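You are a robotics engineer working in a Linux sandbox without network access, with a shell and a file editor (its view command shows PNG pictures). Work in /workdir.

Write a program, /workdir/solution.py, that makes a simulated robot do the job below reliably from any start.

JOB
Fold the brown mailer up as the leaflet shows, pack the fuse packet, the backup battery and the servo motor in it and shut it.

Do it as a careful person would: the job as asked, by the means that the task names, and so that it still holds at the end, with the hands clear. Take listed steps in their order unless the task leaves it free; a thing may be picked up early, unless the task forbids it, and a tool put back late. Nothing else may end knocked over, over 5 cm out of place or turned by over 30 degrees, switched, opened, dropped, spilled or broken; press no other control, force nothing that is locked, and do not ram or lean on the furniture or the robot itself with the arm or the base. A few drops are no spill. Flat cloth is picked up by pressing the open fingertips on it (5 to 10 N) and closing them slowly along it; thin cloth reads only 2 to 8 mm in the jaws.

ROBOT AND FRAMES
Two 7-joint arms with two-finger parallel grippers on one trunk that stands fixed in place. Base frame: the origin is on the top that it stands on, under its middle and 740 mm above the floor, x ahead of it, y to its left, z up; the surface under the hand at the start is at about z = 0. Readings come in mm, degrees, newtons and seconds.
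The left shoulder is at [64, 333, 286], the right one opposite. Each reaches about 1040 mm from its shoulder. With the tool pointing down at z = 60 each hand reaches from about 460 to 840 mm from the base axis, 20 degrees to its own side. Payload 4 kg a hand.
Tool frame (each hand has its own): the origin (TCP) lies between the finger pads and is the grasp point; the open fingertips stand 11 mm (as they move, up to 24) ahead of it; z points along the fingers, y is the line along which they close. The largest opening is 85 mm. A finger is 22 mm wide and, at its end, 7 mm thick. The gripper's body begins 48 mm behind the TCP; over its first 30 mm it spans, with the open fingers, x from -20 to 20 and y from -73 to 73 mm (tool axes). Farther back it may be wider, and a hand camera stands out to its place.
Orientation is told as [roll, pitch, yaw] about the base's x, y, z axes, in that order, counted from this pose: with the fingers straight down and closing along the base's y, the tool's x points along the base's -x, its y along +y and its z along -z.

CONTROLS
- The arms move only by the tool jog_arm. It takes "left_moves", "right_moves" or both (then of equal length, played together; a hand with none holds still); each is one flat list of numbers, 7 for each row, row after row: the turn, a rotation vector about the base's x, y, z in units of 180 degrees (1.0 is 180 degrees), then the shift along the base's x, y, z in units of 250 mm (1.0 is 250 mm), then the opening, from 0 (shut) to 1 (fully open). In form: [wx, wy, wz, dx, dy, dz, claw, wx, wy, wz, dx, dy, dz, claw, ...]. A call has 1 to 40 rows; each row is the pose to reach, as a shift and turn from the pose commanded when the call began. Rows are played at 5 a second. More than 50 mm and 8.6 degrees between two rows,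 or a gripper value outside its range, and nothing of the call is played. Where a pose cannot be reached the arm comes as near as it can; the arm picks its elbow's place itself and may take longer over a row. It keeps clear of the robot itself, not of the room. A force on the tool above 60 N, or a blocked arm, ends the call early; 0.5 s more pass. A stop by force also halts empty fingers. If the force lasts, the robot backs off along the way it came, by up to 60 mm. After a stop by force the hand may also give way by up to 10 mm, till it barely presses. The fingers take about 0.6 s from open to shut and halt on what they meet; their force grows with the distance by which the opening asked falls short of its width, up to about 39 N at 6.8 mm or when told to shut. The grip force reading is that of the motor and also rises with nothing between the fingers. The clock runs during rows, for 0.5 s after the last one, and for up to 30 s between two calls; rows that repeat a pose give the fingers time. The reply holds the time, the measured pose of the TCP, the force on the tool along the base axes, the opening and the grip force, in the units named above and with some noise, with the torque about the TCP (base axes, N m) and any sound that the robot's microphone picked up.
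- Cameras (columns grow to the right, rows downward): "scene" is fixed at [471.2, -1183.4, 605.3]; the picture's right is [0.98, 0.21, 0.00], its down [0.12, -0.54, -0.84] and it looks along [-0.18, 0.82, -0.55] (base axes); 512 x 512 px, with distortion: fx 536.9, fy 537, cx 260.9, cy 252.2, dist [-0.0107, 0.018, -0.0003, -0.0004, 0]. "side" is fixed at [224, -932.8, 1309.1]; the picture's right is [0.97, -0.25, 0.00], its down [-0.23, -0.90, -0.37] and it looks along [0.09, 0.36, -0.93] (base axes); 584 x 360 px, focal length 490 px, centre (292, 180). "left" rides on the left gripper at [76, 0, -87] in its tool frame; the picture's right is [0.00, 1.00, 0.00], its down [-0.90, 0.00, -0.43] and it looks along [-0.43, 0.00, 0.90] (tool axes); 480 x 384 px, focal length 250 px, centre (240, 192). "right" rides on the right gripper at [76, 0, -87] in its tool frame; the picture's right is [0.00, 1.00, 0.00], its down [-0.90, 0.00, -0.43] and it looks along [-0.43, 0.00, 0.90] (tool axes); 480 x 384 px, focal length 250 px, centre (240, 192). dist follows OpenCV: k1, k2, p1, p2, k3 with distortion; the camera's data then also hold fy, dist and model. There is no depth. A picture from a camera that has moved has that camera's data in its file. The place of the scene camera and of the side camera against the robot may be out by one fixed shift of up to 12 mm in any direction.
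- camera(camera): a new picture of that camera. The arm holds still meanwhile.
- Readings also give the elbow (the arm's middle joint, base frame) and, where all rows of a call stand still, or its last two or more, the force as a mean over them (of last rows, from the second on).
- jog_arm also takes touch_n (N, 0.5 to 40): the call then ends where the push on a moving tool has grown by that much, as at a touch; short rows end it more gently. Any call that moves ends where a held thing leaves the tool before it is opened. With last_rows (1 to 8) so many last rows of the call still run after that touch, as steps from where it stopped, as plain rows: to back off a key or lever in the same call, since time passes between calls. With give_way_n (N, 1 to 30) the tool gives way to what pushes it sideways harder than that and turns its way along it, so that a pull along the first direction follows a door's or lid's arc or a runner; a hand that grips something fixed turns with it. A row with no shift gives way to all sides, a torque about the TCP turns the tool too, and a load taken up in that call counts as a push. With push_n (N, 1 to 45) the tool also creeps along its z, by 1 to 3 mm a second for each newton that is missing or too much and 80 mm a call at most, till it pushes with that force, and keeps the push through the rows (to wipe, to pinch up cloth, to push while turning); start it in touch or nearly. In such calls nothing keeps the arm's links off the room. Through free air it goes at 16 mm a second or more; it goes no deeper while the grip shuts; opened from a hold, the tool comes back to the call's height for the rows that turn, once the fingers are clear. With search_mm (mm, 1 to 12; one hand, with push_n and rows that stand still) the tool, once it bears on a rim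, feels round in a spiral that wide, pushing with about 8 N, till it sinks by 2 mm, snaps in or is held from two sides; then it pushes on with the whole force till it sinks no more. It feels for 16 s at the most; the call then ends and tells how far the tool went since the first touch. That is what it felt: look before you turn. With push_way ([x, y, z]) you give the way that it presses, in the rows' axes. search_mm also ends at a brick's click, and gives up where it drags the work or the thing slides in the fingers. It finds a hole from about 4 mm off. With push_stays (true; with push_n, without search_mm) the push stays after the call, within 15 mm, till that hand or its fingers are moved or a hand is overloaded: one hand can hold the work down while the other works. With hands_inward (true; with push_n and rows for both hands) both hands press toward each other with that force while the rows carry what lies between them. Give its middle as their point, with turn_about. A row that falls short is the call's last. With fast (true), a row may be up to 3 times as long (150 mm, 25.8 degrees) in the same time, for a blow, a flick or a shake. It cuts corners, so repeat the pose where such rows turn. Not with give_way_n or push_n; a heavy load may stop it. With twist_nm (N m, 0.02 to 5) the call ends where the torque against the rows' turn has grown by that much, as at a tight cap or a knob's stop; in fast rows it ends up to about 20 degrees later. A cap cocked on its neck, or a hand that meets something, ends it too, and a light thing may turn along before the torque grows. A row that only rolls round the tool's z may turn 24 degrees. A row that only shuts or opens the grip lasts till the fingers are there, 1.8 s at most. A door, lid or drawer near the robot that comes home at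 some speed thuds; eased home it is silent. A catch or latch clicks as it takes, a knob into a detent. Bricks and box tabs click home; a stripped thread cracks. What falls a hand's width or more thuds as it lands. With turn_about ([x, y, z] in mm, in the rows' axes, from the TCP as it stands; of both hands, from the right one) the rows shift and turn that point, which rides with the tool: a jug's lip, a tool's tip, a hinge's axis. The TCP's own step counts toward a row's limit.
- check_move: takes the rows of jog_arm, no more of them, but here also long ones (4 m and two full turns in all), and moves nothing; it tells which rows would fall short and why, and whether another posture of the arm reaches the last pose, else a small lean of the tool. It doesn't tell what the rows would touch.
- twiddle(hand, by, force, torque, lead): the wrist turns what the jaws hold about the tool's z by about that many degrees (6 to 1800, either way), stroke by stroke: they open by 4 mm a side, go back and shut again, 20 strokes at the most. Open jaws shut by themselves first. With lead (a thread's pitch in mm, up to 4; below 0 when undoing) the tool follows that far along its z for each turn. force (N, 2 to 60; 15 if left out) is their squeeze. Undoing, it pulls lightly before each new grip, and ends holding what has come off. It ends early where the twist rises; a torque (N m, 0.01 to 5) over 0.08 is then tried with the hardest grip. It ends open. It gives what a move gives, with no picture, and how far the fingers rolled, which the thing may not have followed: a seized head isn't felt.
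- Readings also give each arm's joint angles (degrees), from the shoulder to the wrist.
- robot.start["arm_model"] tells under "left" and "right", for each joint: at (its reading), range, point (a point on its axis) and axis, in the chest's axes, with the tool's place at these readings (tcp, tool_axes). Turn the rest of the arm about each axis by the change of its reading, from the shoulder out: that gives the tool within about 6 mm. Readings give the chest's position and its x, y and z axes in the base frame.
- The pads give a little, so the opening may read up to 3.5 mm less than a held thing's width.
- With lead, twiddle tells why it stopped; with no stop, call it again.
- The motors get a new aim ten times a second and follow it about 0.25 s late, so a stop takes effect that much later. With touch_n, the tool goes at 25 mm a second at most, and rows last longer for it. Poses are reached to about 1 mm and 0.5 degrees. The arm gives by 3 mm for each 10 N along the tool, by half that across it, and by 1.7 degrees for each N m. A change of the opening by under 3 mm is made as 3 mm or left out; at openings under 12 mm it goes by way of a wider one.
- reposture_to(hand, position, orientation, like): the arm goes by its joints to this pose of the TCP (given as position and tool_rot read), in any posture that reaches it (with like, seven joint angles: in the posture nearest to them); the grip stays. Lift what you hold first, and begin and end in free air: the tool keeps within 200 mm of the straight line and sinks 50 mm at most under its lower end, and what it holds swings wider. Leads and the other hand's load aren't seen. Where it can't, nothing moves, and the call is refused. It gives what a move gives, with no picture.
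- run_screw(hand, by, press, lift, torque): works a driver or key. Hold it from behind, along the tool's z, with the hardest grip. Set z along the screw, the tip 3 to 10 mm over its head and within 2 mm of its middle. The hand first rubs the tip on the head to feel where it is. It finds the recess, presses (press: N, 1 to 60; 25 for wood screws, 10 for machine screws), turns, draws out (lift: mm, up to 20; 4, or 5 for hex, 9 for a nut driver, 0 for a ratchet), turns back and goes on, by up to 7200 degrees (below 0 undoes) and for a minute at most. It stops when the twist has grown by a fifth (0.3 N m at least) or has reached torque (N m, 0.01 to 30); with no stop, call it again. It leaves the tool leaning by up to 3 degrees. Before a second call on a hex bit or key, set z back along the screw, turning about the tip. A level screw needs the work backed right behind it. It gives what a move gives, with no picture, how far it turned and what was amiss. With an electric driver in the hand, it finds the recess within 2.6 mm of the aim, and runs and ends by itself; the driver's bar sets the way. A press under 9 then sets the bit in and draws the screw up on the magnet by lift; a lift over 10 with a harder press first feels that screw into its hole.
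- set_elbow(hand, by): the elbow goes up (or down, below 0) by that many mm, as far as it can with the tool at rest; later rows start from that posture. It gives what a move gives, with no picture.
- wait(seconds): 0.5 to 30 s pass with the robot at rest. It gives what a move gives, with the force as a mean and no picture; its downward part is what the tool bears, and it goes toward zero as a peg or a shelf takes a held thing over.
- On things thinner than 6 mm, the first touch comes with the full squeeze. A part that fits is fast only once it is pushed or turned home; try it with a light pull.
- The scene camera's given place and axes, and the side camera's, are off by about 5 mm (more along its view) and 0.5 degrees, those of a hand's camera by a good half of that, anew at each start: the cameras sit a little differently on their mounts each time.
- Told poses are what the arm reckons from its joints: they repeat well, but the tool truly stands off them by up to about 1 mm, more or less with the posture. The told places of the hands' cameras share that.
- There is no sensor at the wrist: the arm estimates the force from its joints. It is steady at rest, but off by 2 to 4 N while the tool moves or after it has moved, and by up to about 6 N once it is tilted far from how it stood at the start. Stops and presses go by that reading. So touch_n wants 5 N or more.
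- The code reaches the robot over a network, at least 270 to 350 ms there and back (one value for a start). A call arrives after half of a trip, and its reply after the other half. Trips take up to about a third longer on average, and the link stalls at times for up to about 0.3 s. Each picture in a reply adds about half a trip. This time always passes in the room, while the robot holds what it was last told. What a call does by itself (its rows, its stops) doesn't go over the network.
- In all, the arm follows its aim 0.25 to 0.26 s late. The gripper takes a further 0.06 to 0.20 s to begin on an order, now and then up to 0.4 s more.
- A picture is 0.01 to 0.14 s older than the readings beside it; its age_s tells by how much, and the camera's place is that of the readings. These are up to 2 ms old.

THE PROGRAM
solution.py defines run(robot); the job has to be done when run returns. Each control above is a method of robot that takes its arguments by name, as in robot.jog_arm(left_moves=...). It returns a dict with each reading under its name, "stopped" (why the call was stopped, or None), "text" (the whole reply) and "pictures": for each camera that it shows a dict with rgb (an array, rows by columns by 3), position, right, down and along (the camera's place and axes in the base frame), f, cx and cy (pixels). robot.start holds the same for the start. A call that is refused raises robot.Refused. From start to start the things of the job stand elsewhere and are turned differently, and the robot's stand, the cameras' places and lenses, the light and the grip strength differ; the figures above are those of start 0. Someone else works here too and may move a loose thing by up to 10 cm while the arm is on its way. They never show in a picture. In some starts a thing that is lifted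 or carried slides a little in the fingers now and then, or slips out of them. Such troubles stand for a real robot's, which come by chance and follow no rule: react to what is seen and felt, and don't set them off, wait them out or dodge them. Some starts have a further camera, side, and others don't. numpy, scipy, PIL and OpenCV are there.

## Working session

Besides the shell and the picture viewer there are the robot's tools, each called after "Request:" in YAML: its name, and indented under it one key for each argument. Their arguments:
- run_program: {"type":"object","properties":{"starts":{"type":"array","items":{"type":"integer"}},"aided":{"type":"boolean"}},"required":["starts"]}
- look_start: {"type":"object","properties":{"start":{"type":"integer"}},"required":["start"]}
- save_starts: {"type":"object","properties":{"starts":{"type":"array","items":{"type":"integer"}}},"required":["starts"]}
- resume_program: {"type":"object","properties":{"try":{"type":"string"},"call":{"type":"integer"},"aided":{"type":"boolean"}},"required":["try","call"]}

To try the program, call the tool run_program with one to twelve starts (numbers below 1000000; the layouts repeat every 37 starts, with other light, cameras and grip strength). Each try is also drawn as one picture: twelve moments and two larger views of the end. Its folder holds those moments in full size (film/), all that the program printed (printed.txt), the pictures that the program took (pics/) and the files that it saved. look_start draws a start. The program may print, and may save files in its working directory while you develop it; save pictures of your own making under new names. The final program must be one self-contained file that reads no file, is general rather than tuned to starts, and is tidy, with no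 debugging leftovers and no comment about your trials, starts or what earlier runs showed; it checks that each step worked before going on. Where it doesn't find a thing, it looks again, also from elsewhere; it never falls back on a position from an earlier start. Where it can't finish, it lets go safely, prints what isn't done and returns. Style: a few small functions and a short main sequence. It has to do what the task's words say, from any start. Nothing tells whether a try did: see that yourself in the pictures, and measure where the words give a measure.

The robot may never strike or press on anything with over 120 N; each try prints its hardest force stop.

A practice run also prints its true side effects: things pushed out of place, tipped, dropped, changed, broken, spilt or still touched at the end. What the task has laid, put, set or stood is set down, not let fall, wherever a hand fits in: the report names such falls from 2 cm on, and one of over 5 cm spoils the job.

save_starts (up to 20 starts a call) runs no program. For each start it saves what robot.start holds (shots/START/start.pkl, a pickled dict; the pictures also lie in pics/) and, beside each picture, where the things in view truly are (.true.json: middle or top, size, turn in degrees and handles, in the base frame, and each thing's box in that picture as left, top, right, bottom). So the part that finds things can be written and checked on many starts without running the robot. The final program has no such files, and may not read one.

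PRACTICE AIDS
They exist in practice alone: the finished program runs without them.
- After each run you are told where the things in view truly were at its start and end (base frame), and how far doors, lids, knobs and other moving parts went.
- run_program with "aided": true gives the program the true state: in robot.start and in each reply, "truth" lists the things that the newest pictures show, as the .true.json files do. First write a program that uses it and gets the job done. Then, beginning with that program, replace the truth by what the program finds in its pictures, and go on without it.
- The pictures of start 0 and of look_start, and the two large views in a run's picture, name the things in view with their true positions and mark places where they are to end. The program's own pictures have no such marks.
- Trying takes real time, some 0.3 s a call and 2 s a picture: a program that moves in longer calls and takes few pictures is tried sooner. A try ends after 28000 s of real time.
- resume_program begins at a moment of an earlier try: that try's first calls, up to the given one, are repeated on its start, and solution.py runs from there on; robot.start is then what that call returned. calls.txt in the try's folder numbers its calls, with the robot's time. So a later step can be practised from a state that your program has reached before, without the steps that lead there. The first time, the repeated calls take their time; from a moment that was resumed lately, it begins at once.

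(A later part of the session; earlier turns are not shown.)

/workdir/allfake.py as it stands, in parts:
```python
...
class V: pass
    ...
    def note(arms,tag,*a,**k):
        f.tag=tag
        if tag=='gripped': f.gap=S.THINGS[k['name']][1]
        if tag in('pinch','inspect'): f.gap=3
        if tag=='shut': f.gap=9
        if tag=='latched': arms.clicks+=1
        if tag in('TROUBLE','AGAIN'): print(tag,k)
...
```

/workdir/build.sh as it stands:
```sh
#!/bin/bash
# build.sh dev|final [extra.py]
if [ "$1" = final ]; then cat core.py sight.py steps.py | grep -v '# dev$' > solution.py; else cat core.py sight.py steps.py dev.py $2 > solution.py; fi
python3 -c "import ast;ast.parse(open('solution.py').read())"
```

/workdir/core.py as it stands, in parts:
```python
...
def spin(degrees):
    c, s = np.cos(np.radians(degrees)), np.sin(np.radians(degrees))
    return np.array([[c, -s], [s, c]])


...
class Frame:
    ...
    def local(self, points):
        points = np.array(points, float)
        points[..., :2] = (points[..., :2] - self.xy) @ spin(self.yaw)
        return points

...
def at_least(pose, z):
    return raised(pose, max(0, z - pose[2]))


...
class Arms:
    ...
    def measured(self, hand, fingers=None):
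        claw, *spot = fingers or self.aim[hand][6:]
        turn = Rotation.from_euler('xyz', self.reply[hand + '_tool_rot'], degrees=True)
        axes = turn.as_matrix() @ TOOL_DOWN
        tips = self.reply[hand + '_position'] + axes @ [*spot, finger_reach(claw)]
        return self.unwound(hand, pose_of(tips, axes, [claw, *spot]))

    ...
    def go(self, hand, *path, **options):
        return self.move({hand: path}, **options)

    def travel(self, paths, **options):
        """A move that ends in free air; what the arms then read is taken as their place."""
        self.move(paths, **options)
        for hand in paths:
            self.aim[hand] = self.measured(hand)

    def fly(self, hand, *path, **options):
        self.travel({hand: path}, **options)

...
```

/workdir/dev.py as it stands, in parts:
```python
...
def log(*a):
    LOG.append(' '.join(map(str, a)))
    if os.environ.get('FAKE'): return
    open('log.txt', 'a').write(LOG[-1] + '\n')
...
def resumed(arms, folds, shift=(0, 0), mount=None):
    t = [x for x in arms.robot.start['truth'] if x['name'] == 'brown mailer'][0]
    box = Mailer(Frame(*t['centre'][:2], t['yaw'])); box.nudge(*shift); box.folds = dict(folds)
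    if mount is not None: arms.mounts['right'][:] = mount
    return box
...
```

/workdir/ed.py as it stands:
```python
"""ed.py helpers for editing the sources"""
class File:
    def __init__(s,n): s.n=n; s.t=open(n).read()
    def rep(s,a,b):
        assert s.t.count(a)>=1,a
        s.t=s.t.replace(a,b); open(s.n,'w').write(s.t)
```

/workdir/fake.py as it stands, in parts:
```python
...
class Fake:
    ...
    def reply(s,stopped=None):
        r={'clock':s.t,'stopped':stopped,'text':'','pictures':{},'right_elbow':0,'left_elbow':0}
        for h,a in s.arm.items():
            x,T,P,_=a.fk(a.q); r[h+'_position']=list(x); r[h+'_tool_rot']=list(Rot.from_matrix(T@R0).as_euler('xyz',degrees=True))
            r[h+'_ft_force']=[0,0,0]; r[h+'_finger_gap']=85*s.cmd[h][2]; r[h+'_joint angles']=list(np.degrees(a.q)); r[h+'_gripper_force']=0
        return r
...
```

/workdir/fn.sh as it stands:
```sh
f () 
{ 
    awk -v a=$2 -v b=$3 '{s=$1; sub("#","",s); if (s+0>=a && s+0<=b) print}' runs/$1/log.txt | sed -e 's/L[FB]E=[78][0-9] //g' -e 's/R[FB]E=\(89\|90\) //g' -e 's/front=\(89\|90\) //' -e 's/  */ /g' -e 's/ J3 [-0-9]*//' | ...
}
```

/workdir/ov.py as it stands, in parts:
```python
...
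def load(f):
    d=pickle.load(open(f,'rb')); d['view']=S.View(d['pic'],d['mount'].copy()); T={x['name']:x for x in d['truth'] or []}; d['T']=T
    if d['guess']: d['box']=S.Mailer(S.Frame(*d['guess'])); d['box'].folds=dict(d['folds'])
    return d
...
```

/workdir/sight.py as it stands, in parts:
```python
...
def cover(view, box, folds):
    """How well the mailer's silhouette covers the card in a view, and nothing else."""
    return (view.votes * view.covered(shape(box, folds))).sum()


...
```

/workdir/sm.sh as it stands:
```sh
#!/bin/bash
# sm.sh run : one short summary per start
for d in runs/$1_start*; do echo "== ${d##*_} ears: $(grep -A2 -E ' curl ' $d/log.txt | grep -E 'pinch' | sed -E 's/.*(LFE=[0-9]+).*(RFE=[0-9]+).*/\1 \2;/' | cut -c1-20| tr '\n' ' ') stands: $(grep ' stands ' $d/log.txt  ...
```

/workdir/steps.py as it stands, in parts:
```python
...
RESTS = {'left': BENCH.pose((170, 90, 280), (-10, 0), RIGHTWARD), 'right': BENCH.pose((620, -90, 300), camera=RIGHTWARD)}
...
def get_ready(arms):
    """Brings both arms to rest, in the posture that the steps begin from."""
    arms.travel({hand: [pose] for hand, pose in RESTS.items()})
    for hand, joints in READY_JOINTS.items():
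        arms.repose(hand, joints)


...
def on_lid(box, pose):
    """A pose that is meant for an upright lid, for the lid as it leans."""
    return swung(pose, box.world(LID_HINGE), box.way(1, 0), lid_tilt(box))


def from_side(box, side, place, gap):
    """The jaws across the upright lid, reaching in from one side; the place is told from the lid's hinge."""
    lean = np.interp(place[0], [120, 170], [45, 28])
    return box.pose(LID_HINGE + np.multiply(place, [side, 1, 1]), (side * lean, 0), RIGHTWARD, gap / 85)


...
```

```bash
cd /workdir && python3 - <<'E'
from ed import File
s=File('steps.py')
s.rep('''    arms.travel({hand: [pose] for hand, pose in RESTS.items()})
''','''    with suppress(Unfinished):          # a wrist that has flipped over may fall a little short
        arms.travel({hand: [at_least(arms.aim[hand], 280), pose] for hand, pose in RESTS.items()})
''')
E
./build.sh dev; python3 allfake.py 9 14 2>/dev/null | grep -v "after shut\|after astride\|after latched" | cut -c1-200
```

```text
== 9 [307.0, -325.0] 74.0
   t 696
== 14 [242.0, -384.0] -37.0
   t 696
```

Request:
run_program:
  starts: [46,83,9,51,61,68]
  aided: true

```text
start 46: the program ran to its end; ended at 797 s after 329 calls; force stops 0; side effects: none; picture: runs/087_start46/film.png
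truly, at the start (base frame, mm): brown mailer middle [307.0, -325.0, 2.0], turned 74.0 degrees; fuse packet middle [594.0, -437.0, 9.0], turned -83.0 degrees; brown mailer inside top [303.0, -324.0, 3.0], turned 74.0 degrees; backup battery middle [504.0, -503.0, 9.0], turned -132.0 degrees; servo motor middle [550.0, -596.0, 9.0], turned -3.0 degrees; leaflet middle [593.0, -135.0, 133.0], turned -45.0 degrees; brown mailer left front ear middle [358.0, -465.0, 2.0], turned to 0.0 degrees (shut 90.0, open 0.0); brown mailer left inner wall middle [253.0, -517.0, 2.0], turned to 0.0 degrees (shut 90.0, open 0.0); brown mailer right inner wall middle [361.0, -134.0, 2.0], turned to 0.0 degrees (shut 90.0, open 0.0); brown mailer left wall top middle [262.0, -484.0, 2.0], turned to 0.0 degrees (shut 90.0, open 0.0); brown mailer left outer wall middle [271.0, -450.0, 2.0], turned to -0.0 degrees (shut 90.0, open 0.0); model arm hand middle [820.0, -682.0, 270.0], turned to -0.0 degrees (shut -15.0, open 90.0); brown mailer right wall top middle [352.0, -167.0, 2.0], turned to 0.0 degrees (shut 90.0, open 0.0); brown mailer right front ear middle [424.0, -233.0, 2.0], turned to 0.0 degrees (shut 90.0, open 0.0); model arm forearm middle [820.0, -670.0, 213.0], turned to -0.0 degrees (shut -15.0, open 95.0); brown mailer right outer wall middle [342.0, -200.0, 2.0], turned to -0.0 degrees (shut 90.0, open 0.0)
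truly, at the end (base frame, mm): brown mailer middle [416.0, -299.0, 2.0], turned -50.0 degrees; fuse packet middle [380.0, -257.0, 12.0], turned -141.0 degrees; brown mailer inside top [419.0, -297.0, 3.0], turned -50.0 degrees; backup battery middle [450.0, -339.0, 12.0], turned -140.0 degrees; servo motor middle [408.0, -300.0, 12.0], turned 40.0 degrees; pink cloth middle [146.0, -24.0, 17.0], its own corners [[87.0, -79.0, 1.0], [165.0, -61.0, 1.0], [229.0, 74.0, 1.0], [116.0, 59.0, 6.0]], 26% lying open; brown mailer right wall top middle [477.0, -373.0, 65.0], turned to 86.2 degrees (shut 90.0, open 0.0); brown mailer right front ear middle [452.0, -393.0, 32.0], turned to 89.5 degrees (shut 90.0, open 0.0); brown mailer right lid wing middle [471.0, -365.0, 39.0], turned to 93.6 degrees (shut 90.0, open 0.0); brown mailer right outer wall middle [479.0, -375.0, 33.0], turned to 89.6 degrees (shut 90.0, open 0.0); brown mailer lid middle [416.0, -299.0, 62.0], turned to 91.2 degrees (shut 90.0, open 0.0); brown mailer right inner wall middle [474.0, -370.0, 34.0], turned to 93.1 degrees (shut 90.0, open 0.0); brown mailer front wall middle [372.0, -336.0, 33.0], turned to 89.2 degrees (shut 90.0, open 0.0); brown mailer tuck flap middle [374.0, -334.0, 32.0], turned to 88.4 degrees (shut 90.0, open 0.0); brown mailer left wall top middle [356.0, -226.0, 64.0], turned to 92.2 degrees (shut 90.0, open 0.0); brown mailer right back ear middle [501.0, -353.0, 31.0], turned to 89.5 degrees (shut 90.0, open 0.0)
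truly, parts that move: brown mailer left front ear turns from 90 (shut) to 0 (open) degrees: 0 at the start, -24.4 to 146.8 on the way, 89.7 at the end; brown mailer left inner wall turns from 90 (shut) to 0 (open) degrees: 0 at the start, -0.1 to 137.7 on the way, 87.2 at the end; brown mailer right inner wall turns from 90 (shut) to 0 (open) degrees: 0 at the start, 0 to 126 on the way, 93.1 at the end; brown mailer left wall top turns from 90 (shut) to 0 (open) degrees: 0 at the start, -0.8 to 94 on the way, 92.2 at the end; brown mailer left outer wall turns from 90 (shut) to 0 (open) degrees: -0 at the start, -0.1 to 90.5 on the way, 90.2 at the end; model arm hand turns from -15 (shut) to 90 (open) degrees: -0 at the start, -0 to -0 on the way, -0 at the end; brown mailer right wall top turns from 90 (shut) to 0 (open) degrees: 0 at the start, -1.7 to 87.8 on the way, 86.2 at the end; brown mailer right front ear turns from 90 (shut) to 0 (open) degrees: 0 at the start, -24.4 to 151.7 on the way, 89.5 at the end

start 83: the program ran to its end; ended at 802 s after 335 calls; force stops 0; side effects: none; picture: runs/087_start83/film.png
truly, at the start (base frame, mm): brown mailer middle [307.0, -325.0, 2.0], turned 74.0 degrees; fuse packet middle [594.0, -437.0, 9.0], turned -83.0 degrees; brown mailer inside top [303.0, -324.0, 3.0], turned 74.0 degrees; backup battery middle [504.0, -503.0, 9.0], turned -132.0 degrees; servo motor middle [550.0, -596.0, 9.0], turned -3.0 degrees; brown mailer left front ear middle [358.0, -465.0, 2.0], turned to 0.0 degrees (shut 90.0, open 0.0); brown mailer left wall top middle [262.0, -484.0, 2.0], turned to 0.0 degrees (shut 90.0, open 0.0); brown mailer left inner wall middle [253.0, -517.0, 2.0], turned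 to 0.0 degrees (shut 90.0, open 0.0); brown mailer left outer wall middle [271.0, -450.0, 2.0], turned to -0.0 degrees (shut 90.0, open 0.0); brown mailer front wall middle [392.0, -350.0, 2.0], turned to 0.0 degrees (shut 90.0, open 0.0); leaflet middle [593.0, -135.0, 133.0], turned -45.0 degrees; brown mailer right inner wall middle [361.0, -134.0, 2.0], turned to 0.0 degrees (shut 90.0, open 0.0); brown mailer right wall top middle [352.0, -167.0, 2.0], turned to 0.0 degrees (shut 90.0, open 0.0); brown mailer left back ear middle [190.0, -417.0, 2.0], turned to -0.0 degrees (shut 90.0, open 0.0); brown mailer right outer wall middle [342.0, -200.0, 2.0], turned to -0.0 degrees (shut 90.0, open 0.0); brown mailer right front ear middle [424.0, -233.0, 2.0], turned to 0.0 degrees (shut 90.0, open 0.0)
truly, at the end (base frame, mm): brown mailer middle [418.0, -298.0, 2.0], turned -47.0 degrees; fuse packet middle [382.0, -260.0, 12.0], turned -137.0 degrees; brown mailer inside top [421.0, -295.0, 3.0], turned -47.0 degrees; backup battery middle [454.0, -338.0, 12.0], turned -138.0 degrees; servo motor middle [411.0, -304.0, 12.0], turned 43.0 degrees; pink cloth middle [146.0, -24.0, 17.0], its own corners [[87.0, -79.0, 1.0], [165.0, -61.0, 1.0], [229.0, 74.0, 1.0], [116.0, 59.0, 6.0]], 26% lying open; brown mailer right wall top middle [482.0, -368.0, 65.0], turned to 87.6 degrees (shut 90.0, open 0.0); brown mailer right front ear middle [458.0, -390.0, 32.0], turned to 89.5 degrees (shut 90.0, open 0.0); brown mailer right lid wing middle [476.0, -360.0, 39.0], turned to 93.6 degrees (shut 90.0, open 0.0); brown mailer front wall middle [375.0, -337.0, 33.0], turned to 89.2 degrees (shut 90.0, open 0.0); brown mailer lid middle [418.0, -298.0, 62.0], turned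 to 91.1 degrees (shut 90.0, open 0.0); brown mailer tuck flap middle [377.0, -335.0, 32.0], turned to 88.4 degrees (shut 90.0, open 0.0); brown mailer right outer wall middle [485.0, -370.0, 33.0], turned to 89.6 degrees (shut 90.0, open 0.0); brown mailer right inner wall middle [480.0, -365.0, 34.0], turned to 91.7 degrees (shut 90.0, open 0.0); brown mailer left wall top middle [353.0, -228.0, 64.0], turned to 91.2 degrees (shut 90.0, open 0.0); brown mailer right back ear middle [505.0, -346.0, 31.0], turned to 89.5 degrees (shut 90.0, open 0.0)
truly, parts that move: brown mailer left front ear turns from 90 (shut) to 0 (open) degrees: 0 at the start, -21.3 to 152.4 on the way, 89.5 at the end; brown mailer left wall top turns from 90 (shut) to 0 (open) degrees: 0 at the start, -2.7 to 93.4 on the way, 91.2 at the end; brown mailer left inner wall turns from 90 (shut) to 0 (open) degrees: 0 at the start, 0 to 135.4 on the way, 88.1 at the end; brown mailer left outer wall turns from 90 (shut) to 0 (open) degrees: -0 at the start, -0.1 to 90.5 on the way, 89.7 at the end; brown mailer front wall turns from 90 (shut) to 0 (open) degrees: 0 at the start, 0 to 144.1 on the way, 89.2 at the end; brown mailer right inner wall turns from 90 (shut) to 0 (open) degrees: 0 at the start, 0 to 126.5 on the way, 91.7 at the end; brown mailer right wall top turns from 90 (shut) to 0 (open) degrees: 0 at the start, 0 to 90.3 on the way, 87.6 at the end; brown mailer left back ear turns from 90 (shut) to 0 (open) degrees: -0 at the start, -41.5 to 143.9 on the way, 89.5 at the end

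start 9: the program ran to its end; ended at 781 s after 326 calls; force stops 0; side effects: none; picture: runs/087_start9/film.png
truly, at the start (base frame, mm): brown mailer middle [307.0, -325.0, 2.0], turned 74.0 degrees; fuse packet middle [594.0, -437.0, 9.0], turned -83.0 degrees; brown mailer inside top [303.0, -324.0, 3.0], turned 74.0 degrees; backup battery middle [504.0, -503.0, 9.0], turned -132.0 degrees; servo motor middle [550.0, -596.0, 9.0], turned -3.0 degrees; leaflet middle [593.0, -135.0, 133.0], turned -45.0 degrees; brown mailer left front ear middle [358.0, -465.0, 2.0], turned to 0.0 degrees (shut 90.0, open 0.0); brown mailer front wall middle [392.0, -350.0, 2.0], turned to 0.0 degrees (shut 90.0, open 0.0); brown mailer left outer wall middle [271.0, -450.0, 2.0], turned to -0.0 degrees (shut 90.0, open 0.0); brown mailer left wall top middle [262.0, -484.0, 2.0], turned to 0.0 degrees (shut 90.0, open 0.0); brown mailer left inner wall middle [253.0, -517.0, 2.0], turned to 0.0 degrees (shut 90.0, open 0.0); brown mailer right inner wall middle [361.0, -134.0, 2.0], turned to 0.0 degrees (shut 90.0, open 0.0); brown mailer right front ear middle [424.0, -233.0, 2.0], turned to 0.0 degrees (shut 90.0, open 0.0); brown mailer right wall top middle [352.0, -167.0, 2.0], turned to 0.0 degrees (shut 90.0, open 0.0); brown mailer left back ear middle [190.0, -417.0, 2.0], turned to -0.0 degrees (shut 90.0, open 0.0); brown mailer back wall middle [221.0, -301.0, 2.0], turned to 0.1 degrees (shut 90.0, open 0.0)
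truly, at the end (base frame, mm): brown mailer middle [416.0, -295.0, 2.0], turned -49.0 degrees; fuse packet middle [383.0, -256.0, 12.0], turned -139.0 degrees; brown mailer inside top [419.0, -292.0, 3.0], turned -49.0 degrees; backup battery middle [454.0, -334.0, 12.0], turned -139.0 degrees; servo motor middle [408.0, -302.0, 12.0], turned 41.0 degrees; pink cloth middle [146.0, -24.0, 17.0], its own corners [[87.0, -79.0, 1.0], [165.0, -61.0, 1.0], [229.0, 74.0, 1.0], [116.0, 59.0, 6.0]], 26% lying open; brown mailer right wall top middle [479.0, -367.0, 64.0], turned to 92.1 degrees (shut 90.0, open 0.0); brown mailer right front ear middle [454.0, -388.0, 32.0], turned to 89.5 degrees (shut 90.0, open 0.0); brown mailer right lid wing middle [473.0, -359.0, 39.0], turned to 93.9 degrees (shut 90.0, open 0.0); brown mailer right outer wall middle [481.0, -369.0, 33.0], turned to 89.6 degrees (shut 90.0, open 0.0); brown mailer lid middle [417.0, -295.0, 62.0], turned to 91.1 degrees (shut 90.0, open 0.0); brown mailer front wall middle [373.0, -333.0, 33.0], turned to 89.2 degrees (shut 90.0, open 0.0); brown mailer right inner wall middle [476.0, -364.0, 33.0], turned to 87.2 degrees (shut 90.0, open 0.0); brown mailer tuck flap middle [375.0, -331.0, 32.0], turned to 88.5 degrees (shut 90.0, open 0.0); brown mailer left wall top middle [354.0, -223.0, 65.0], turned to 80.0 degrees (shut 90.0, open 0.0); brown mailer right back ear middle [502.0, -346.0, 31.0], turned to 89.5 degrees (shut 90.0, open 0.0)
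truly, parts that move: brown mailer left front ear turns from 90 (shut) to 0 (open) degrees: 0 at the start, -26.5 to 148.5 on the way, 90 at the end; brown mailer front wall turns from 90 (shut) to 0 (open) degrees: 0 at the start, 0 to 146 on the way, 89.2 at the end; brown mailer left outer wall turns from 90 (shut) to 0 (open) degrees: -0 at the start, -0.1 to 90.5 on the way, 90.4 at the end; brown mailer left wall top turns from 90 (shut) to 0 (open) degrees: 0 at the start, -1.7 to 82.2 on the way, 80 at the end; brown mailer left inner wall turns from 90 (shut) to 0 (open) degrees: 0 at the start, 0 to 139.1 on the way, 99.3 at the end; brown mailer right inner wall turns from 90 (shut) to 0 (open) degrees: 0 at the start, 0 to 128.8 on the way, 87.2 at the end; brown mailer right front ear turns from 90 (shut) to 0 (open) degrees: 0 at the start, -11.7 to 151 on the way, 89.5 at the end; brown mailer right wall top turns from 90 (shut) to 0 (open) degrees: 0 at the start, -1.1 to 94.9 on the way, 92.1 at the end

start 51: the program ran to its end; ended at 975 s after 430 calls; force stops 0; side effects: none; picture: runs/087_start51/film.png
truly, at the start (base frame, mm): brown mailer middle [242.0, -384.0, 2.0], turned -37.0 degrees; fuse packet middle [429.0, -658.0, 9.0], turned 7.0 degrees; brown mailer inside top [245.0, -381.0, 3.0], turned -37.0 degrees; backup battery middle [511.0, -369.0, 9.0], turned -111.0 degrees; servo motor middle [329.0, -632.0, 9.0], turned -10.0 degrees; brown mailer right inner wall middle [401.0, -504.0, 2.0], turned to 0.0 degrees (shut 90.0, open 0.0); brown mailer right wall top middle [374.0, -483.0, 2.0], turned to 0.0 degrees (shut 90.0, open 0.0); brown mailer right outer wall middle [346.0, -462.0, 2.0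], turned to -0.0 degrees (shut 90.0, open 0.0); brown mailer right back ear middle [391.0, -387.0, 2.0], turned to 0.0 degrees (shut 90.0, open 0.0); brown mailer right front ear middle [285.0, -526.0, 2.0], turned to -0.0 degrees (shut 90.0, open 0.0); brown mailer right lid wing middle [437.0, -309.0, 2.0], turned to 0.0 degrees (shut 90.0, open 0.0); leaflet middle [585.0, -159.0, 133.0], turned -47.0 degrees; brown mailer back wall middle [296.0, -313.0, 2.0], turned to -0.0 degrees (shut 90.0, open 0.0); brown mailer tuck flap middle [400.0, -176.0, 2.0], turned to -0.0 degrees (shut 90.0, open 0.0); brown mailer front wall middle [189.0, -454.0, 2.0], turned to 0.0 degrees (shut 90.0, open 0.0); brown mailer left lid wing middle [261.0, -176.0, 2.0], turned to 0.0 degrees (shut 90.0, open 0.0)
truly, at the end (base frame, mm): brown mailer middle [431.0, -311.0, 2.0], turned -55.0 degrees; fuse packet middle [394.0, -266.0, 12.0], turned 35.0 degrees; brown mailer inside top [434.0, -309.0, 3.0], turned -55.0 degrees; backup battery middle [459.0, -350.0, 12.0], turned -144.0 degrees; servo motor middle [433.0, -303.0, 12.0], turned -144.0 degrees; brown mailer tuck flap middle [457.0, -294.0, 189.0], turned to 63.0 degrees (shut 90.0, open 0.0); brown mailer right lid wing middle [508.0, -362.0, 121.0], turned to 92.9 degrees (shut 90.0, open 0.0); pink cloth middle [146.0, -24.0, 17.0], its own corners [[87.0, -79.0, 1.0], [165.0, -61.0, 1.0], [229.0, 74.0, 1.0], [116.0, 59.0, 6.0]], 26% lying open; brown mailer right wall top middle [485.0, -390.0, 65.0], turned to 86.1 degrees (shut 90.0, open 0.0); brown mailer lid middle [478.0, -279.0, 121.0], turned to 1.2 degrees (shut 90.0, open 0.0); brown mailer left lid wing middle [407.0, -198.0, 121.0], turned to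 31.3 degrees (shut 90.0, open 0.0); brown mailer right outer wall middle [487.0, -392.0, 33.0], turned to 89.6 degrees (shut 90.0, open 0.0); brown mailer front wall middle [384.0, -344.0, 33.0], turned to 89.9 degrees (shut 90.0, open 0.0); brown mailer right back ear middle [512.0, -371.0, 32.0], turned to 89.5 degrees (shut 90.0, open 0.0); blue cloth middle [-11.0, -152.0, 23.0], its own corners [[-11.0, -145.0, 1.0], [40.0, -192.0, 1.0], [78.0, -187.0, 3.0], [-72.0, -102.0, 16.0]], 18% lying open; brown mailer left wall top middle [377.0, -233.0, 64.0], turned to 91.3 degrees (shut 90.0, open 0.0)
truly, parts that move: brown mailer right inner wall turns from 90 (shut) to 0 (open) degrees: 0 at the start, 0 to 124.3 on the way, 93.2 at the end; brown mailer right wall top turns from 90 (shut) to 0 (open) degrees: 0 at the start, -0.6 to 87.6 on the way, 86.1 at the end; brown mailer right outer wall turns from 90 (shut) to 0 (open) degrees: -0 at the start, -0.1 to 90.5 on the way, 89.6 at the end; brown mailer right back ear turns from 90 (shut) to 0 (open) degrees: 0 at the start, -28.7 to 150 on the way, 89.5 at the end; brown mailer right front ear turns from 90 (shut) to 0 (open) degrees: -0 at the start, -18.1 to 149.6 on the way, 89.5 at the end; brown mailer right lid wing turns from 90 (shut) to 0 (open) degrees: 0 at the start, -1.1 to 171 on the way, 92.9 at the end; brown mailer back wall turns from 90 (shut) to 0 (open) degrees: -0 at the start, -0 to 148.4 on the way, 89.6 at the end; brown mailer tuck flap turns from 90 (shut) to 0 (open) degrees: -0 at the start, -0 to 115.8 on the way, 63 at the end
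Not done: shutting the lid, and what follows (the fingers met nothing to bear on)

start 61: the program ran to its end; ended at 803 s after 327 calls; force stops 0; side effects: none; picture: runs/087_start61/film.png
truly, at the start (base frame, mm): brown mailer middle [335.0, -355.0, 2.0], turned 25.0 degrees; fuse packet middle [433.0, -535.0, 9.0], turned -170.0 degrees; brown mailer inside top [333.0, -351.0, 3.0], turned 25.0 degrees; backup battery middle [580.0, -426.0, 9.0], turned 51.0 degrees; servo motor middle [335.0, -578.0, 9.0], turned 94.0 degrees; leaflet middle [623.0, -156.0, 133.0], turned -44.0 degrees; brown mailer front wall middle [373.0, -435.0, 2.0], turned to 0.0 degrees (shut 90.0, open 0.0); brown mailer right front ear middle [481.0, -382.0, 2.0], turned to -0.0 degrees (shut 90.0, open 0.0); brown mailer left front ear middle [264.0, -486.0, 2.0], turned to -0.0 degrees (shut 90.0, open 0.0); brown mailer right outer wall middle [452.0, -299.0, 2.0], turned to -0.0 degrees (shut 90.0, open 0.0); brown mailer left outer wall middle [218.0, -411.0, 2.0], turned to -0.0 degrees (shut 90.0, open 0.0); brown mailer right wall top middle [484.0, -284.0, 2.0], turned to 0.0 degrees (shut 90.0, open 0.0); brown mailer left wall top middle [186.0, -426.0, 2.0], turned to 0.0 degrees (shut 90.0, open 0.0); brown mailer right inner wall middle [515.0, -269.0, 2.0], turned to 0.0 degrees (shut 90.0, open 0.0); brown mailer right lid wing middle [358.0, -147.0, 2.0], turned to 0.0 degrees (shut 90.0, open 0.0); brown mailer back wall middle [297.0, -274.0, 2.0], turned to -0.0 degrees (shut 90.0, open 0.0)
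truly, at the end (base frame, mm): brown mailer middle [410.0, -300.0, 2.0], turned -51.0 degrees; fuse packet middle [374.0, -259.0, 12.0], turned -140.0 degrees; brown mailer inside top [413.0, -298.0, 3.0], turned -51.0 degrees; backup battery middle [443.0, -340.0, 12.0], turned 39.0 degrees; servo motor middle [401.0, -304.0, 12.0], turned 39.0 degrees; pink cloth middle [146.0, -24.0, 17.0], its own corners [[87.0, -79.0, 1.0], [165.0, -61.0, 1.0], [229.0, 74.0, 1.0], [116.0, 59.0, 6.0]], 26% lying open; brown mailer right wall top middle [469.0, -375.0, 65.0], turned to 87.4 degrees (shut 90.0, open 0.0); brown mailer right front ear middle [444.0, -395.0, 32.0], turned to 89.5 degrees (shut 90.0, open 0.0); brown mailer right lid wing middle [463.0, -366.0, 39.0], turned to 94.1 degrees (shut 90.0, open 0.0); brown mailer right outer wall middle [471.0, -377.0, 33.0], turned to 89.6 degrees (shut 90.0, open 0.0); brown mailer right inner wall middle [467.0, -372.0, 34.0], turned to 91.9 degrees (shut 90.0, open 0.0); brown mailer lid middle [410.0, -300.0, 62.0], turned to 91.1 degrees (shut 90.0, open 0.0); brown mailer front wall middle [364.0, -336.0, 33.0], turned to 89.2 degrees (shut 90.0, open 0.0); brown mailer tuck flap middle [367.0, -334.0, 32.0], turned to 88.5 degrees (shut 90.0, open 0.0); brown mailer left wall top middle [350.0, -226.0, 65.0], turned to 86.2 degrees (shut 90.0, open 0.0); brown mailer right back ear middle [493.0, -355.0, 31.0], turned to 89.5 degrees (shut 90.0, open 0.0)
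truly, parts that move: brown mailer front wall turns from 90 (shut) to 0 (open) degrees: 0 at the start, 0 to 149 on the way, 89.2 at the end; brown mailer right front ear turns from 90 (shut) to 0 (open) degrees: -0 at the start, -36.2 to 150.3 on the way, 89.5 at the end; brown mailer left front ear turns from 90 (shut) to 0 (open) degrees: -0 at the start, -36.2 to 149.6 on the way, 90 at the end; brown mailer right outer wall turns from 90 (shut) to 0 (open) degrees: -0 at the start, -0 to 90.5 on the way, 89.6 at the end; brown mailer left outer wall turns from 90 (shut) to 0 (open) degrees: -0 at the start, -0.1 to 90.5 on the way, 90.4 at the end; brown mailer right wall top turns from 90 (shut) to 0 (open) degrees: 0 at the start, -0.1 to 89.3 on the way, 87.4 at the end; brown mailer left wall top turns from 90 (shut) to 0 (open) degrees: 0 at the start, -1.6 to 88.5 on the way, 86.2 at the end; brown mailer right inner wall turns from 90 (shut) to 0 (open) degrees: 0 at the start, 0 to 126.4 on the way, 91.9 at the end

start 68: the program ran to its end; ended at 751 s after 310 calls; force stops 0; side effects: none; picture: runs/087_start68/film.png
truly, at the start (base frame, mm): brown mailer middle [228.0, -396.0, 2.0], turned -50.0 degrees; fuse packet middle [515.0, -485.0, 9.0], turned 38.0 degrees; brown mailer inside top [231.0, -393.0, 3.0], turned -50.0 degrees; backup battery middle [493.0, -602.0, 9.0], turned 4.0 degrees; servo motor middle [406.0, -673.0, 9.0], turned -52.0 degrees; leaflet middle [587.0, -135.0, 133.0], turned -47.0 degrees; brown mailer right inner wall middle [356.0, -548.0, 2.0], turned to 0.0 degrees (shut 90.0, open 0.0); brown mailer right wall top middle [334.0, -522.0, 2.0], turned to 0.0 degrees (shut 90.0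, open 0.0); brown mailer right outer wall middle [312.0, -495.0, 2.0], turned to -0.0 degrees (shut 90.0, open 0.0); brown mailer tuck flap middle [428.0, -229.0, 2.0], turned to -0.0 degrees (shut 90.0, open 0.0); brown mailer right back ear middle [373.0, -432.0, 2.0], turned to 0.0 degrees (shut 90.0, open 0.0); brown mailer right front ear middle [238.0, -544.0, 2.0], turned to -0.0 degrees (shut 90.0, open 0.0); brown mailer right lid wing middle [435.0, -367.0, 2.0], turned to 0.0 degrees (shut 90.0, open 0.0); brown mailer lid middle [364.0, -282.0, 2.0], turned to -0.0 degrees (shut 90.0, open 0.0); brown mailer left lid wing middle [294.0, -197.0, 2.0], turned to 0.0 degrees (shut 90.0, open 0.0); model arm forearm middle [820.0, -670.0, 213.0], turned to -0.0 degrees (shut -15.0, open 95.0)
truly, at the end (base frame, mm): brown mailer middle [409.0, -303.0, 2.0], turned -50.0 degrees; fuse packet middle [373.0, -264.0, 12.0], turned 41.0 degrees; brown mailer inside top [412.0, -300.0, 3.0], turned -50.0 degrees; backup battery middle [443.0, -343.0, 12.0], turned 40.0 degrees; servo motor middle [418.0, -300.0, 12.0], turned -140.0 degrees; pink cloth middle [146.0, -24.0, 17.0], its own corners [[87.0, -79.0, 1.0], [165.0, -61.0, 1.0], [229.0, 74.0, 1.0], [116.0, 59.0, 6.0]], 26% lying open; brown mailer right wall top middle [470.0, -376.0, 65.0], turned to 86.6 degrees (shut 90.0, open 0.0); brown mailer right front ear middle [445.0, -397.0, 32.0], turned to 89.5 degrees (shut 90.0, open 0.0); brown mailer right lid wing middle [465.0, -368.0, 39.0], turned to 92.8 degrees (shut 90.0, open 0.0); brown mailer right outer wall middle [472.0, -378.0, 33.0], turned to 89.6 degrees (shut 90.0, open 0.0); brown mailer lid middle [409.0, -303.0, 62.0], turned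 to 91.2 degrees (shut 90.0, open 0.0); brown mailer right inner wall middle [468.0, -373.0, 34.0], turned to 92.7 degrees (shut 90.0, open 0.0); brown mailer front wall middle [364.0, -340.0, 33.0], turned to 89.2 degrees (shut 90.0, open 0.0); brown mailer tuck flap middle [367.0, -338.0, 32.0], turned to 88.4 degrees (shut 90.0, open 0.0); brown mailer left wall top middle [347.0, -230.0, 65.0], turned to 90.9 degrees (shut 90.0, open 0.0); brown mailer right back ear middle [494.0, -355.0, 31.0], turned to 89.5 degrees (shut 90.0, open 0.0)
truly, parts that move: brown mailer right inner wall turns from 90 (shut) to 0 (open) degrees: 0 at the start, 0 to 128 on the way, 92.7 at the end; brown mailer right wall top turns from 90 (shut) to 0 (open) degrees: 0 at the start, -1.4 to 88.3 on the way, 86.6 at the end; brown mailer right outer wall turns from 90 (shut) to 0 (open) degrees: -0 at the start, -0 to 90.4 on the way, 89.6 at the end; brown mailer tuck flap turns from 90 (shut) to 0 (open) degrees: -0 at the start, -0 to 126.6 on the way, 88.4 at the end; brown mailer right back ear turns from 90 (shut) to 0 (open) degrees: 0 at the start, -43.1 to 144.6 on the way, 89.5 at the end; brown mailer right front ear turns from 90 (shut) to 0 (open) degrees: -0 at the start, -14 to 148 on the way, 89.5 at the end; brown mailer right lid wing turns from 90 (shut) to 0 (open) degrees: 0 at the start, -0.5 to 170.8 on the way, 92.8 at the end; brown mailer lid turns from 90 (shut) to 0 (open) degrees: -0 at the start, -11.4 to 91.2 on the way, 91.2 at the end
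```

```bash
cd /workdir && ./sm.sh 087 | cut -c1-200; n=$(grep " tuck err" runs/087_start51/log.txt | head -1 | sed -E 's/#([0-9]+).*/\1/'); . ./fn.sh; f 087_start51 $((n-14)) $((n+62)) 260 | sed -E 's/(LBE|RBE|LFE|RFE|LIW|RIW|LOW|ROW|LWT|RWT)=[0-9]+ ?//g'; grep -h "snag\|dragged" runs/087_start{46,83,9}/log.txt | cut -c1-90
```

```text
== start46 ears: LFE=79 RFE=84; LFE=79 RFE=90;  stands: 4284 4111  wing: [0 0 2] 10.4 [-5  2  2] 8.0  conf: 2016 370 1763  lid 90  minshare 0.59 0.6 0.64 
#47 t100 AGAIN what=freeing the mailer 
== start51 ears: LFE=82 RFE=83; LFE=82 RFE=90;  stands: 4114 3977  wing: [ 4 -2 -2] 9.6 [-3  0  2] 9.2  conf: 1893 507 181  lid  minshare 0.72 0.74 0.78 
#249 t576 AGAIN what=packing the servo motor 
#313 t746 TROUBLE what=shutting the lid why=the fingers met nothing to bear on 
#328 t772 AGAIN what=shutting the lid 
#339 t800 TROUBLE what=shutting the lid why=the fingers met nothing to bear on 
#354 t826 AGAIN what=shutting the lid 
#358 t840 TROUBLE what=shutting the lid why=the fingers met nothing to bear on 
#373 t867 AGAIN what=shutting the lid 
#384 t894 TROUBLE what=shutting the lid why=the fingers met nothing to bear on 
#399 t920 AGAIN what=shutting the lid 
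#403 t934 TROUBLE what=shutting the lid why=the fingers met nothing to bear on 
#418 t961 AGAIN what=shutting the lid 
== start61 ears: LFE=82 RFE=83; LFE=82 RFE=90;  stands: 4063 3738  wing: [5 1 0] 9.5 [-3  1  1] 9.5  conf: 1810 206 1255  lid 90  minshare 0.66 0.7 0.72 
#191 t474 AGAIN what=locking the left wall 
== start68 ears: LFE=79 RFE=82; LFE=79 RFE=90;  stands: 4205 4107  wing: [-1 -2 -3] 8.4 [ 2 -1  4] 8.4  conf: 2137 891 1719  lid 90  minshare 0.69 0.69 0.71 
== start83 ears: LFE=73 RFE=78; LFE=73 RFE=90;  stands: 3862 3839  wing: [1 0 2] 8.8 [1 1 3] 9.2  conf: 1693 518 1719  lid 90  minshare 0.62 0.65 0.67 
#206 t493 AGAIN what=locking the left wall 
== start9 ears: LFE=82 RFE=78; LFE=82 RFE=90;  stands: 3943 3691  wing: [-1  1  0] 9.3 [-3  0  0] 9.3  conf: 1958 540 1684  lid 90  minshare 0.72 0.73 0.73 
#47 t96 AGAIN what=freeing the mailer 
#275 t650 wing err[ 1.7 -1.4 0.1] | lid=-2 RLW=171 | r [ 59 57 112] F[ 4 -2 -2] gap 9.6
#279 t656 confirm err[ 2.5 -2.1 0.1] margin=1893.03 | back=90 lid=-2 RLW=97
#283 t664 inspect err[1.5 1.5 1. ] share=0.94 | lid=-2 RLW=97 
#285 t670 pinch gap=2.8 | back=90 lid=-2 RLW=97 
#288 t684 tuck err[ 3.5 2.4 -1. ] | LLW=-8 lid=12 RLW=97 tuck=116 | l [-59 25 157] F[ 2 -8 6] gap 4.8
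#294 t698 confirm err[3.6 1. 1. ] margin=507.66 | lid=-2 RLW=95 tuck=64
#297 t704 inspect err[2.3 1.6 0.5] share=0.93 | lid=-2 RLW=95 tuck=64
#300 t712 pinch gap=2.8 | back=89 lid=-2 RLW=95 
#303 t723 wing err[ 4.7 -0.3 -0.5] | LLW=13 tuck=64 | l [-59 57 113] F[-3 0 2] gap 9.2
#307 t729 confirm err[ 2.5 0.2 -0.5] margin=181.61 | back=90 LLW=24 RLW=94 
#311 t737 inspect err[2.1 1. 0.2] share=0.92 | LLW=24 lid=-2 RLW=93 tuck=64
#313 t746 TROUBLE what=shutting the lid why=the fingers met nothing to bear on | back=90 LLW=29 lid=-2 RLW=93 tuck=64
#328 t772 AGAIN what=shutting the lid | LLW=29 RLW=93 tuck=64
#330 t776 inspect err[1.4 1.4 0.5] share=0.95 | LLW=29 RLW=93 tuck=64
#332 t782 pinch gap=3.2 | back=90 RLW=93 
#337 t790 inspect err[1.8 1.4 0.9] share=0.93 | LLW=29 RLW=93 tuck=64
#339 t800 TROUBLE what=shutting the lid why=the fingers met nothing to bear on | back=90 LLW=33 RLW=93 tuck=64
#31 t63 snag spot=[  21.1 -196.3] | 
#39 t87 dragged err[13.4 38.6 -0.2] way=[ 46. -46.] | 
#49 t101 snag spot=[  34.1 -209.3] | 
#57 t120 dragged err[13.4 37.6 -0.7] way=[ 46. -46.] | 
#31 t61 snag spot=[  25.1 -198.3] | 
#39 t84 dragged err[13.9 37.4 -0.1] way=[ 46. -46.] | 
#31 t62 snag spot=[  24.1 -191.3] | 
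#39 t85 dragged err[15.3 36.6 -0.3] way=[ 46. -46.] | 
#49 t98 snag spot=[  47.1 -190.3] | 
#57 t115 dragged err[ 6.  14.8 -1.8] way=[ 46. -46.] | 
```

```bash
cd /workdir && python3 - <<'E'
import glob,re,numpy as np,ov
S=ov.S
rows={}
for d in sorted(glob.glob('runs/079_s*')+glob.glob('runs/08[037]_s*')):
    for l in open(d+'/log.txt'):
        m=re.match(r'#(\d+) t\d+ confirm',l)
        if m:
            D=ov.load(d+'/v%03d.pkl'%int(m[1])); c=D['creases'][0]; b=D['box']; v=D['view']
            cov=lambda f:S.cover(v,b,{**b.folds,c:f})
            fs=range(0,130,4); best=max(fs,key=cov)
            rows.setdefault(c,[]).append('%s:%d/%d'%(d[-2:],best,cov(b.folds[c])-cov(55 if 'wing' in c else 25)))
for c in rows: print(c,' '.join(rows[c]))
E
for k in 1 2; do echo wing$k; for d in runs/079_s* runs/08[037]_s*; do grep " wing err" $d/log.txt | sed -n ${k}p | sed -E 's/.*err\[ *([^]]*)\].*/\1;/' | tr -s ' ' | tr '\n' ' '; done; echo; done; grep -h -A2 "jaws(132\|jaws(13[0-9], -5" old/steps_*.py | grep "jaws(1[23]\|jaws(9" | sort | uniq -c
```

```text
right wing 54:68/59 56:68/60 57:68/35 58:68/70 59:68/55 60:68/60 61:72/35 62:64/46 63:64/21 64:68/45 65:68/48 66:68/32 67:68/58 68:68/46 69:68/50 70:68/40 51:68/41 71:68/47 72:64/46 73:68/77 46:72/35 51:68/39 61:72/55 68:64/39 83:68/67 t9:68/62
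tuck 54:16/-25 56:16/-38 57:20/-41 58:16/-41 59:16/-62 60:16/-32 61:16/-130 62:16/-17 63:20/-60 64:16/-20 65:20/-37 66:20/-49 67:20/-50 68:20/-47 69:16/-25 70:20/-71 71:20/-51 72:20/-58 73:16/-90 46:16/-86 51:16/-95 61:16/-141 68:20/-32 83:16/-18 t9:20/-2
left wing 54:108/1316 56:84/912 57:108/1275 58:100/1362 59:84/1255 60:96/1261 61:84/896 62:104/1336 63:96/1292 64:84/1042 65:108/1299 66:108/1359 67:80/807 68:108/1341 69:108/1319 70:108/1326 71:84/967 72:108/1354 73:108/1354 46:108/1358 51:28/-44 61:80/677 68:108/1333 83:100/1301 t9:108/1312
wing1
-0.6 1. 0.3; -2.5 1.5 0.3; 1. -0.3 0.2; -4. 0.8 0.8; -2.6 1. 0.2; -0. 0.4 0.4; -2.3 0.3 0.4; -2.8 0.5 1.1; -0.3 -0.6 -0.2; -1.9 1. 0.5; -0.3 1. 0.8; -0.3 0.3 -0. ; -2.4 -0.2 0.7; -1.8 0.3 1. ; 0.2 1.8 0.5; 0.1 0.8 0.8; 2. -0.6 0.3; -0.1 0. -0.3; 0.7 0.7 0.4; 0.7 -0.3 0.6; 0.9 0.3 0.2; 1.7 -1.4 0.1; -2.9 0.3 0.1; -1.2 0.6 0.3; -3.5 -0.8 0.8; -2.7 0.3 0.6; 
wing2
3.2 0.5 -0.3; 0.8 0.4 -1. ; 2.6 0.3 -0.7; -1. 0.4 -0.7; 3.5 0.7 -0.8; 2.7 0.5 -0.4; 2.5 1.3 -0.8; 0.4 0.8 -0.1; 0.3 0.7 0.1; 1.3 0.7 -0.3; 2.8 0.4 -1. ; 2.8 0.7 -1.3; 0.7 0.9 -0.3; 0.6 0.7 -0.6; 3.7 1.2 -0.6; 1.8 0.1 -0.8; 2.4 1.1 -1.1; 3.2 1.3 -0.5; 3.3 0.6 -0.6; 2.7 1.3 -0.4; 4.7 -0.3 -0.5; 1.6 0.1 -0.2; -0.3 0. -0.9; 0.8 0.3 0.2; 0. 0.6 -0.7; 
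      1                 jaws(95, 44, -12), jaws(76, 33, -7), jaws(63, 19, -3), step=10)
      3         arms.go(hand, jaws(132, -5, -50), jaws(129, 15, -30), jaws(116, 32, -18), jaws(94, 38, -12), step=15)
      1         arms.go(hand, jaws(132, -5, -50), jaws(131, 20, -32), jaws(127, 42, -18), jaws(112, 50, -13),
      1     arms.go(hand, jaws(132, -5, -50), jaws(129, 15, -30), jaws(116, 32, -18), jaws(94, 38, -12), step=15)
```

```bash
cd /workdir && sed -n 295,304p runs/087_start51/calls.txt | tr '\n' ';'; cat > x1.py <<'E'

PATH = [(132, -5, -50), (131, 20, -32), (129, 31, -25), (127, 42, -18), (120, 46, -15), (112, 50, -13), (103, 47, -12), (95, 44, -12), (76, 33, -7), (63, 19, -3)]
DU = -2
def do_job(arms):
    box = resumed(arms, {'back': 90, 'lid': -2}, shift=(DU, 0))
    side, hand = -1, 'left'
    arms.aim['right'] = arms.measured('right', [0, 0, 0])
    def jaws(u, front, back):
        return on_lid(box, from_side(box, side, (u, -(front + back) / 2, 48), front - back))
    arms.fly(hand, jaws(170, 40, -5), jaws(170, -28, -73), jaws(133, -28, -73))
    for p in PATH:
        arms.go(hand, jaws(*p), step=10)
        T = {x['name'][13:]: x for x in arms.robot.truth}
        log(p, {k: T[k]['now'] for k in ('lid', 'back wall', 'left lid wing') if k in T}, np.array(arms.reply['left_ft_force'][:2]) @ spin(box.yaw), box.local(T['']['centre'][:2]))
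    arms.go(hand, jaws(58, 8, -1.5), step=5, rest=15)
    note(arms, 'wing', box, hand=hand)
    raise SystemExit
E
./build.sh dev x1.py
```

```text
295 700.5 s jog_arm;296 704.0 s jog_arm;297 704.3 s camera;298 705.8 s jog_arm;299 710.6 s jog_arm;300 712.1 s jog_arm;301 714.6 s jog_arm;302 718.6 s jog_arm;303 722.8 s jog_arm;304 725.2 s jog_arm;
```

Request:
resume_program:
  try: "runs/087_start51"
  call: 300
  aided: true

```text
start 51: the program ran to its end; ended at 733 s after 12 calls; force stops 0; side effects: spares mailer front is still touched; spares mailer lid is still touched; spares mailer left dust is still touched; picture: runs/088_start51/film.png
truly, at the start (base frame, mm): brown mailer middle [242.0, -384.0, 2.0], turned -37.0 degrees; fuse packet middle [429.0, -658.0, 9.0], turned 7.0 degrees; brown mailer inside top [245.0, -381.0, 3.0], turned -37.0 degrees; backup battery middle [511.0, -369.0, 9.0], turned -111.0 degrees; servo motor middle [329.0, -632.0, 9.0], turned -10.0 degrees; brown mailer right inner wall middle [401.0, -504.0, 2.0], turned to 0.0 degrees (shut 90.0, open 0.0); brown mailer right wall top middle [374.0, -483.0, 2.0], turned to 0.0 degrees (shut 90.0, open 0.0); brown mailer right outer wall middle [346.0, -462.0, 2.0], turned to -0.0 degrees (shut 90.0, open 0.0); brown mailer right back ear middle [391.0, -387.0, 2.0], turned to 0.0 degrees (shut 90.0, open 0.0); brown mailer right front ear middle [285.0, -526.0, 2.0], turned to -0.0 degrees (shut 90.0, open 0.0); brown mailer right lid wing middle [437.0, -309.0, 2.0], turned to 0.0 degrees (shut 90.0, open 0.0); leaflet middle [585.0, -159.0, 133.0], turned -47.0 degrees; brown mailer back wall middle [296.0, -313.0, 2.0], turned to -0.0 degrees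 (shut 90.0, open 0.0); brown mailer tuck flap middle [400.0, -176.0, 2.0], turned to -0.0 degrees (shut 90.0, open 0.0); brown mailer front wall middle [189.0, -454.0, 2.0], turned to 0.0 degrees (shut 90.0, open 0.0); brown mailer left lid wing middle [261.0, -176.0, 2.0], turned to 0.0 degrees (shut 90.0, open 0.0)
truly, at the end (base frame, mm): brown mailer middle [413.0, -307.0, 2.0], turned -52.0 degrees; fuse packet middle [379.0, -263.0, 12.0], turned 37.0 degrees; brown mailer inside top [416.0, -304.0, 3.0], turned -52.0 degrees; backup battery middle [444.0, -346.0, 12.0], turned -142.0 degrees; servo motor middle [420.0, -302.0, 12.0], turned -143.0 degrees; brown mailer left lid wing middle [416.0, -223.0, 121.0], turned to 168.8 degrees (shut 90.0, open 0.0); brown mailer front wall middle [367.0, -342.0, 33.0], turned to 89.8 degrees (shut 90.0, open 0.0); brown mailer right wall top middle [471.0, -382.0, 65.0], turned to 86.4 degrees (shut 90.0, open 0.0); brown mailer right inner wall middle [468.0, -379.0, 34.0], turned to 93.0 degrees (shut 90.0, open 0.0); brown mailer right outer wall middle [473.0, -385.0, 33.0], turned to 89.6 degrees (shut 90.0, open 0.0); brown mailer lid middle [459.0, -272.0, 121.0], turned to -0.7 degrees (shut 90.0, open 0.0); brown mailer left wall top middle [355.0, -231.0, 65.0], turned to 92.1 degrees (shut 90.0, open 0.0); brown mailer left back ear middle [380.0, -212.0, 32.0], turned to 89.5 degrees (shut 90.0, open 0.0); brown mailer tuck flap middle [440.0, -286.0, 189.0], turned to 63.6 degrees (shut 90.0, open 0.0); brown mailer right back ear middle [496.0, -363.0, 32.0], turned to 89.5 degrees (shut 90.0, open 0.0); brown mailer left inner wall middle [357.0, -234.0, 34.0], turned to 87.2 degrees (shut 90.0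, open 0.0)
truly, parts that move: brown mailer right inner wall turns from 90 (shut) to 0 (open) degrees: 0 at the start, 0 to 124.3 on the way, 93 at the end; brown mailer right wall top turns from 90 (shut) to 0 (open) degrees: 0 at the start, -0.6 to 87.6 on the way, 86.4 at the end; brown mailer right outer wall turns from 90 (shut) to 0 (open) degrees: -0 at the start, -0.1 to 90.5 on the way, 89.6 at the end; brown mailer right back ear turns from 90 (shut) to 0 (open) degrees: 0 at the start, -28.7 to 150 on the way, 89.5 at the end; brown mailer right front ear turns from 90 (shut) to 0 (open) degrees: -0 at the start, -18.1 to 149.6 on the way, 89.5 at the end; brown mailer right lid wing turns from 90 (shut) to 0 (open) degrees: 0 at the start, -1.1 to 171 on the way, 94.1 at the end; brown mailer back wall turns from 90 (shut) to 0 (open) degrees: -0 at the start, -0 to 148.4 on the way, 89.5 at the end; brown mailer tuck flap turns from 90 (shut) to 0 (open) degrees: -0 at the start, -0 to 115.8 on the way, 63.6 at the end
```

```bash
cd /workdir && cat runs/088_start51/log.txt | cut -c1-200
```

```text
(132, -5, -50) {'back wall': 89.5, 'left lid wing': 6.4} [-0.3 -0. ] [3.2 8. ]
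(131, 20, -32) {'left lid wing': 28.9} [0.8 1.2] [1.1 7. ]
(129, 31, -25) {'left lid wing': 39.5} [-0.   1.3] [1.8 7.8]
(127, 42, -18) {'left lid wing': 50.0} [ 1.2 -0.8] [1.8 7.8]
(120, 46, -15) {'left lid wing': 59.5} [-0.6  0.2] [2.4 8.6]
(112, 50, -13) {'left lid wing': 69.7} [-0.9 -0.5] [2.4 8.6]
(103, 47, -12) {'left lid wing': 78.4} [ 0.6 -1.6] [4.4 9.6]
(95, 44, -12) {'left lid wing': 87.2} [-1.1 -2.3] [4.4 9.6]
(76, 33, -7) {'lid': -2.0, 'left lid wing': 113.1} [-0.8 -3. ] [4.4 9.6]
(63, 19, -3) {'lid': -1.7, 'left lid wing': 143.6} [-0.5 -1.6] [4.4 9.6]
#12 t732 wing err[4. 1. 0.]  | front=90 LBE=90 LLW=169 LWT=92 RBE=90 RFE=90 RIW=93 ROW=90 RWT=86 tuck=64 | l [-59  58 112] F[-2 -1  0] gap 9.6 J3 14
```

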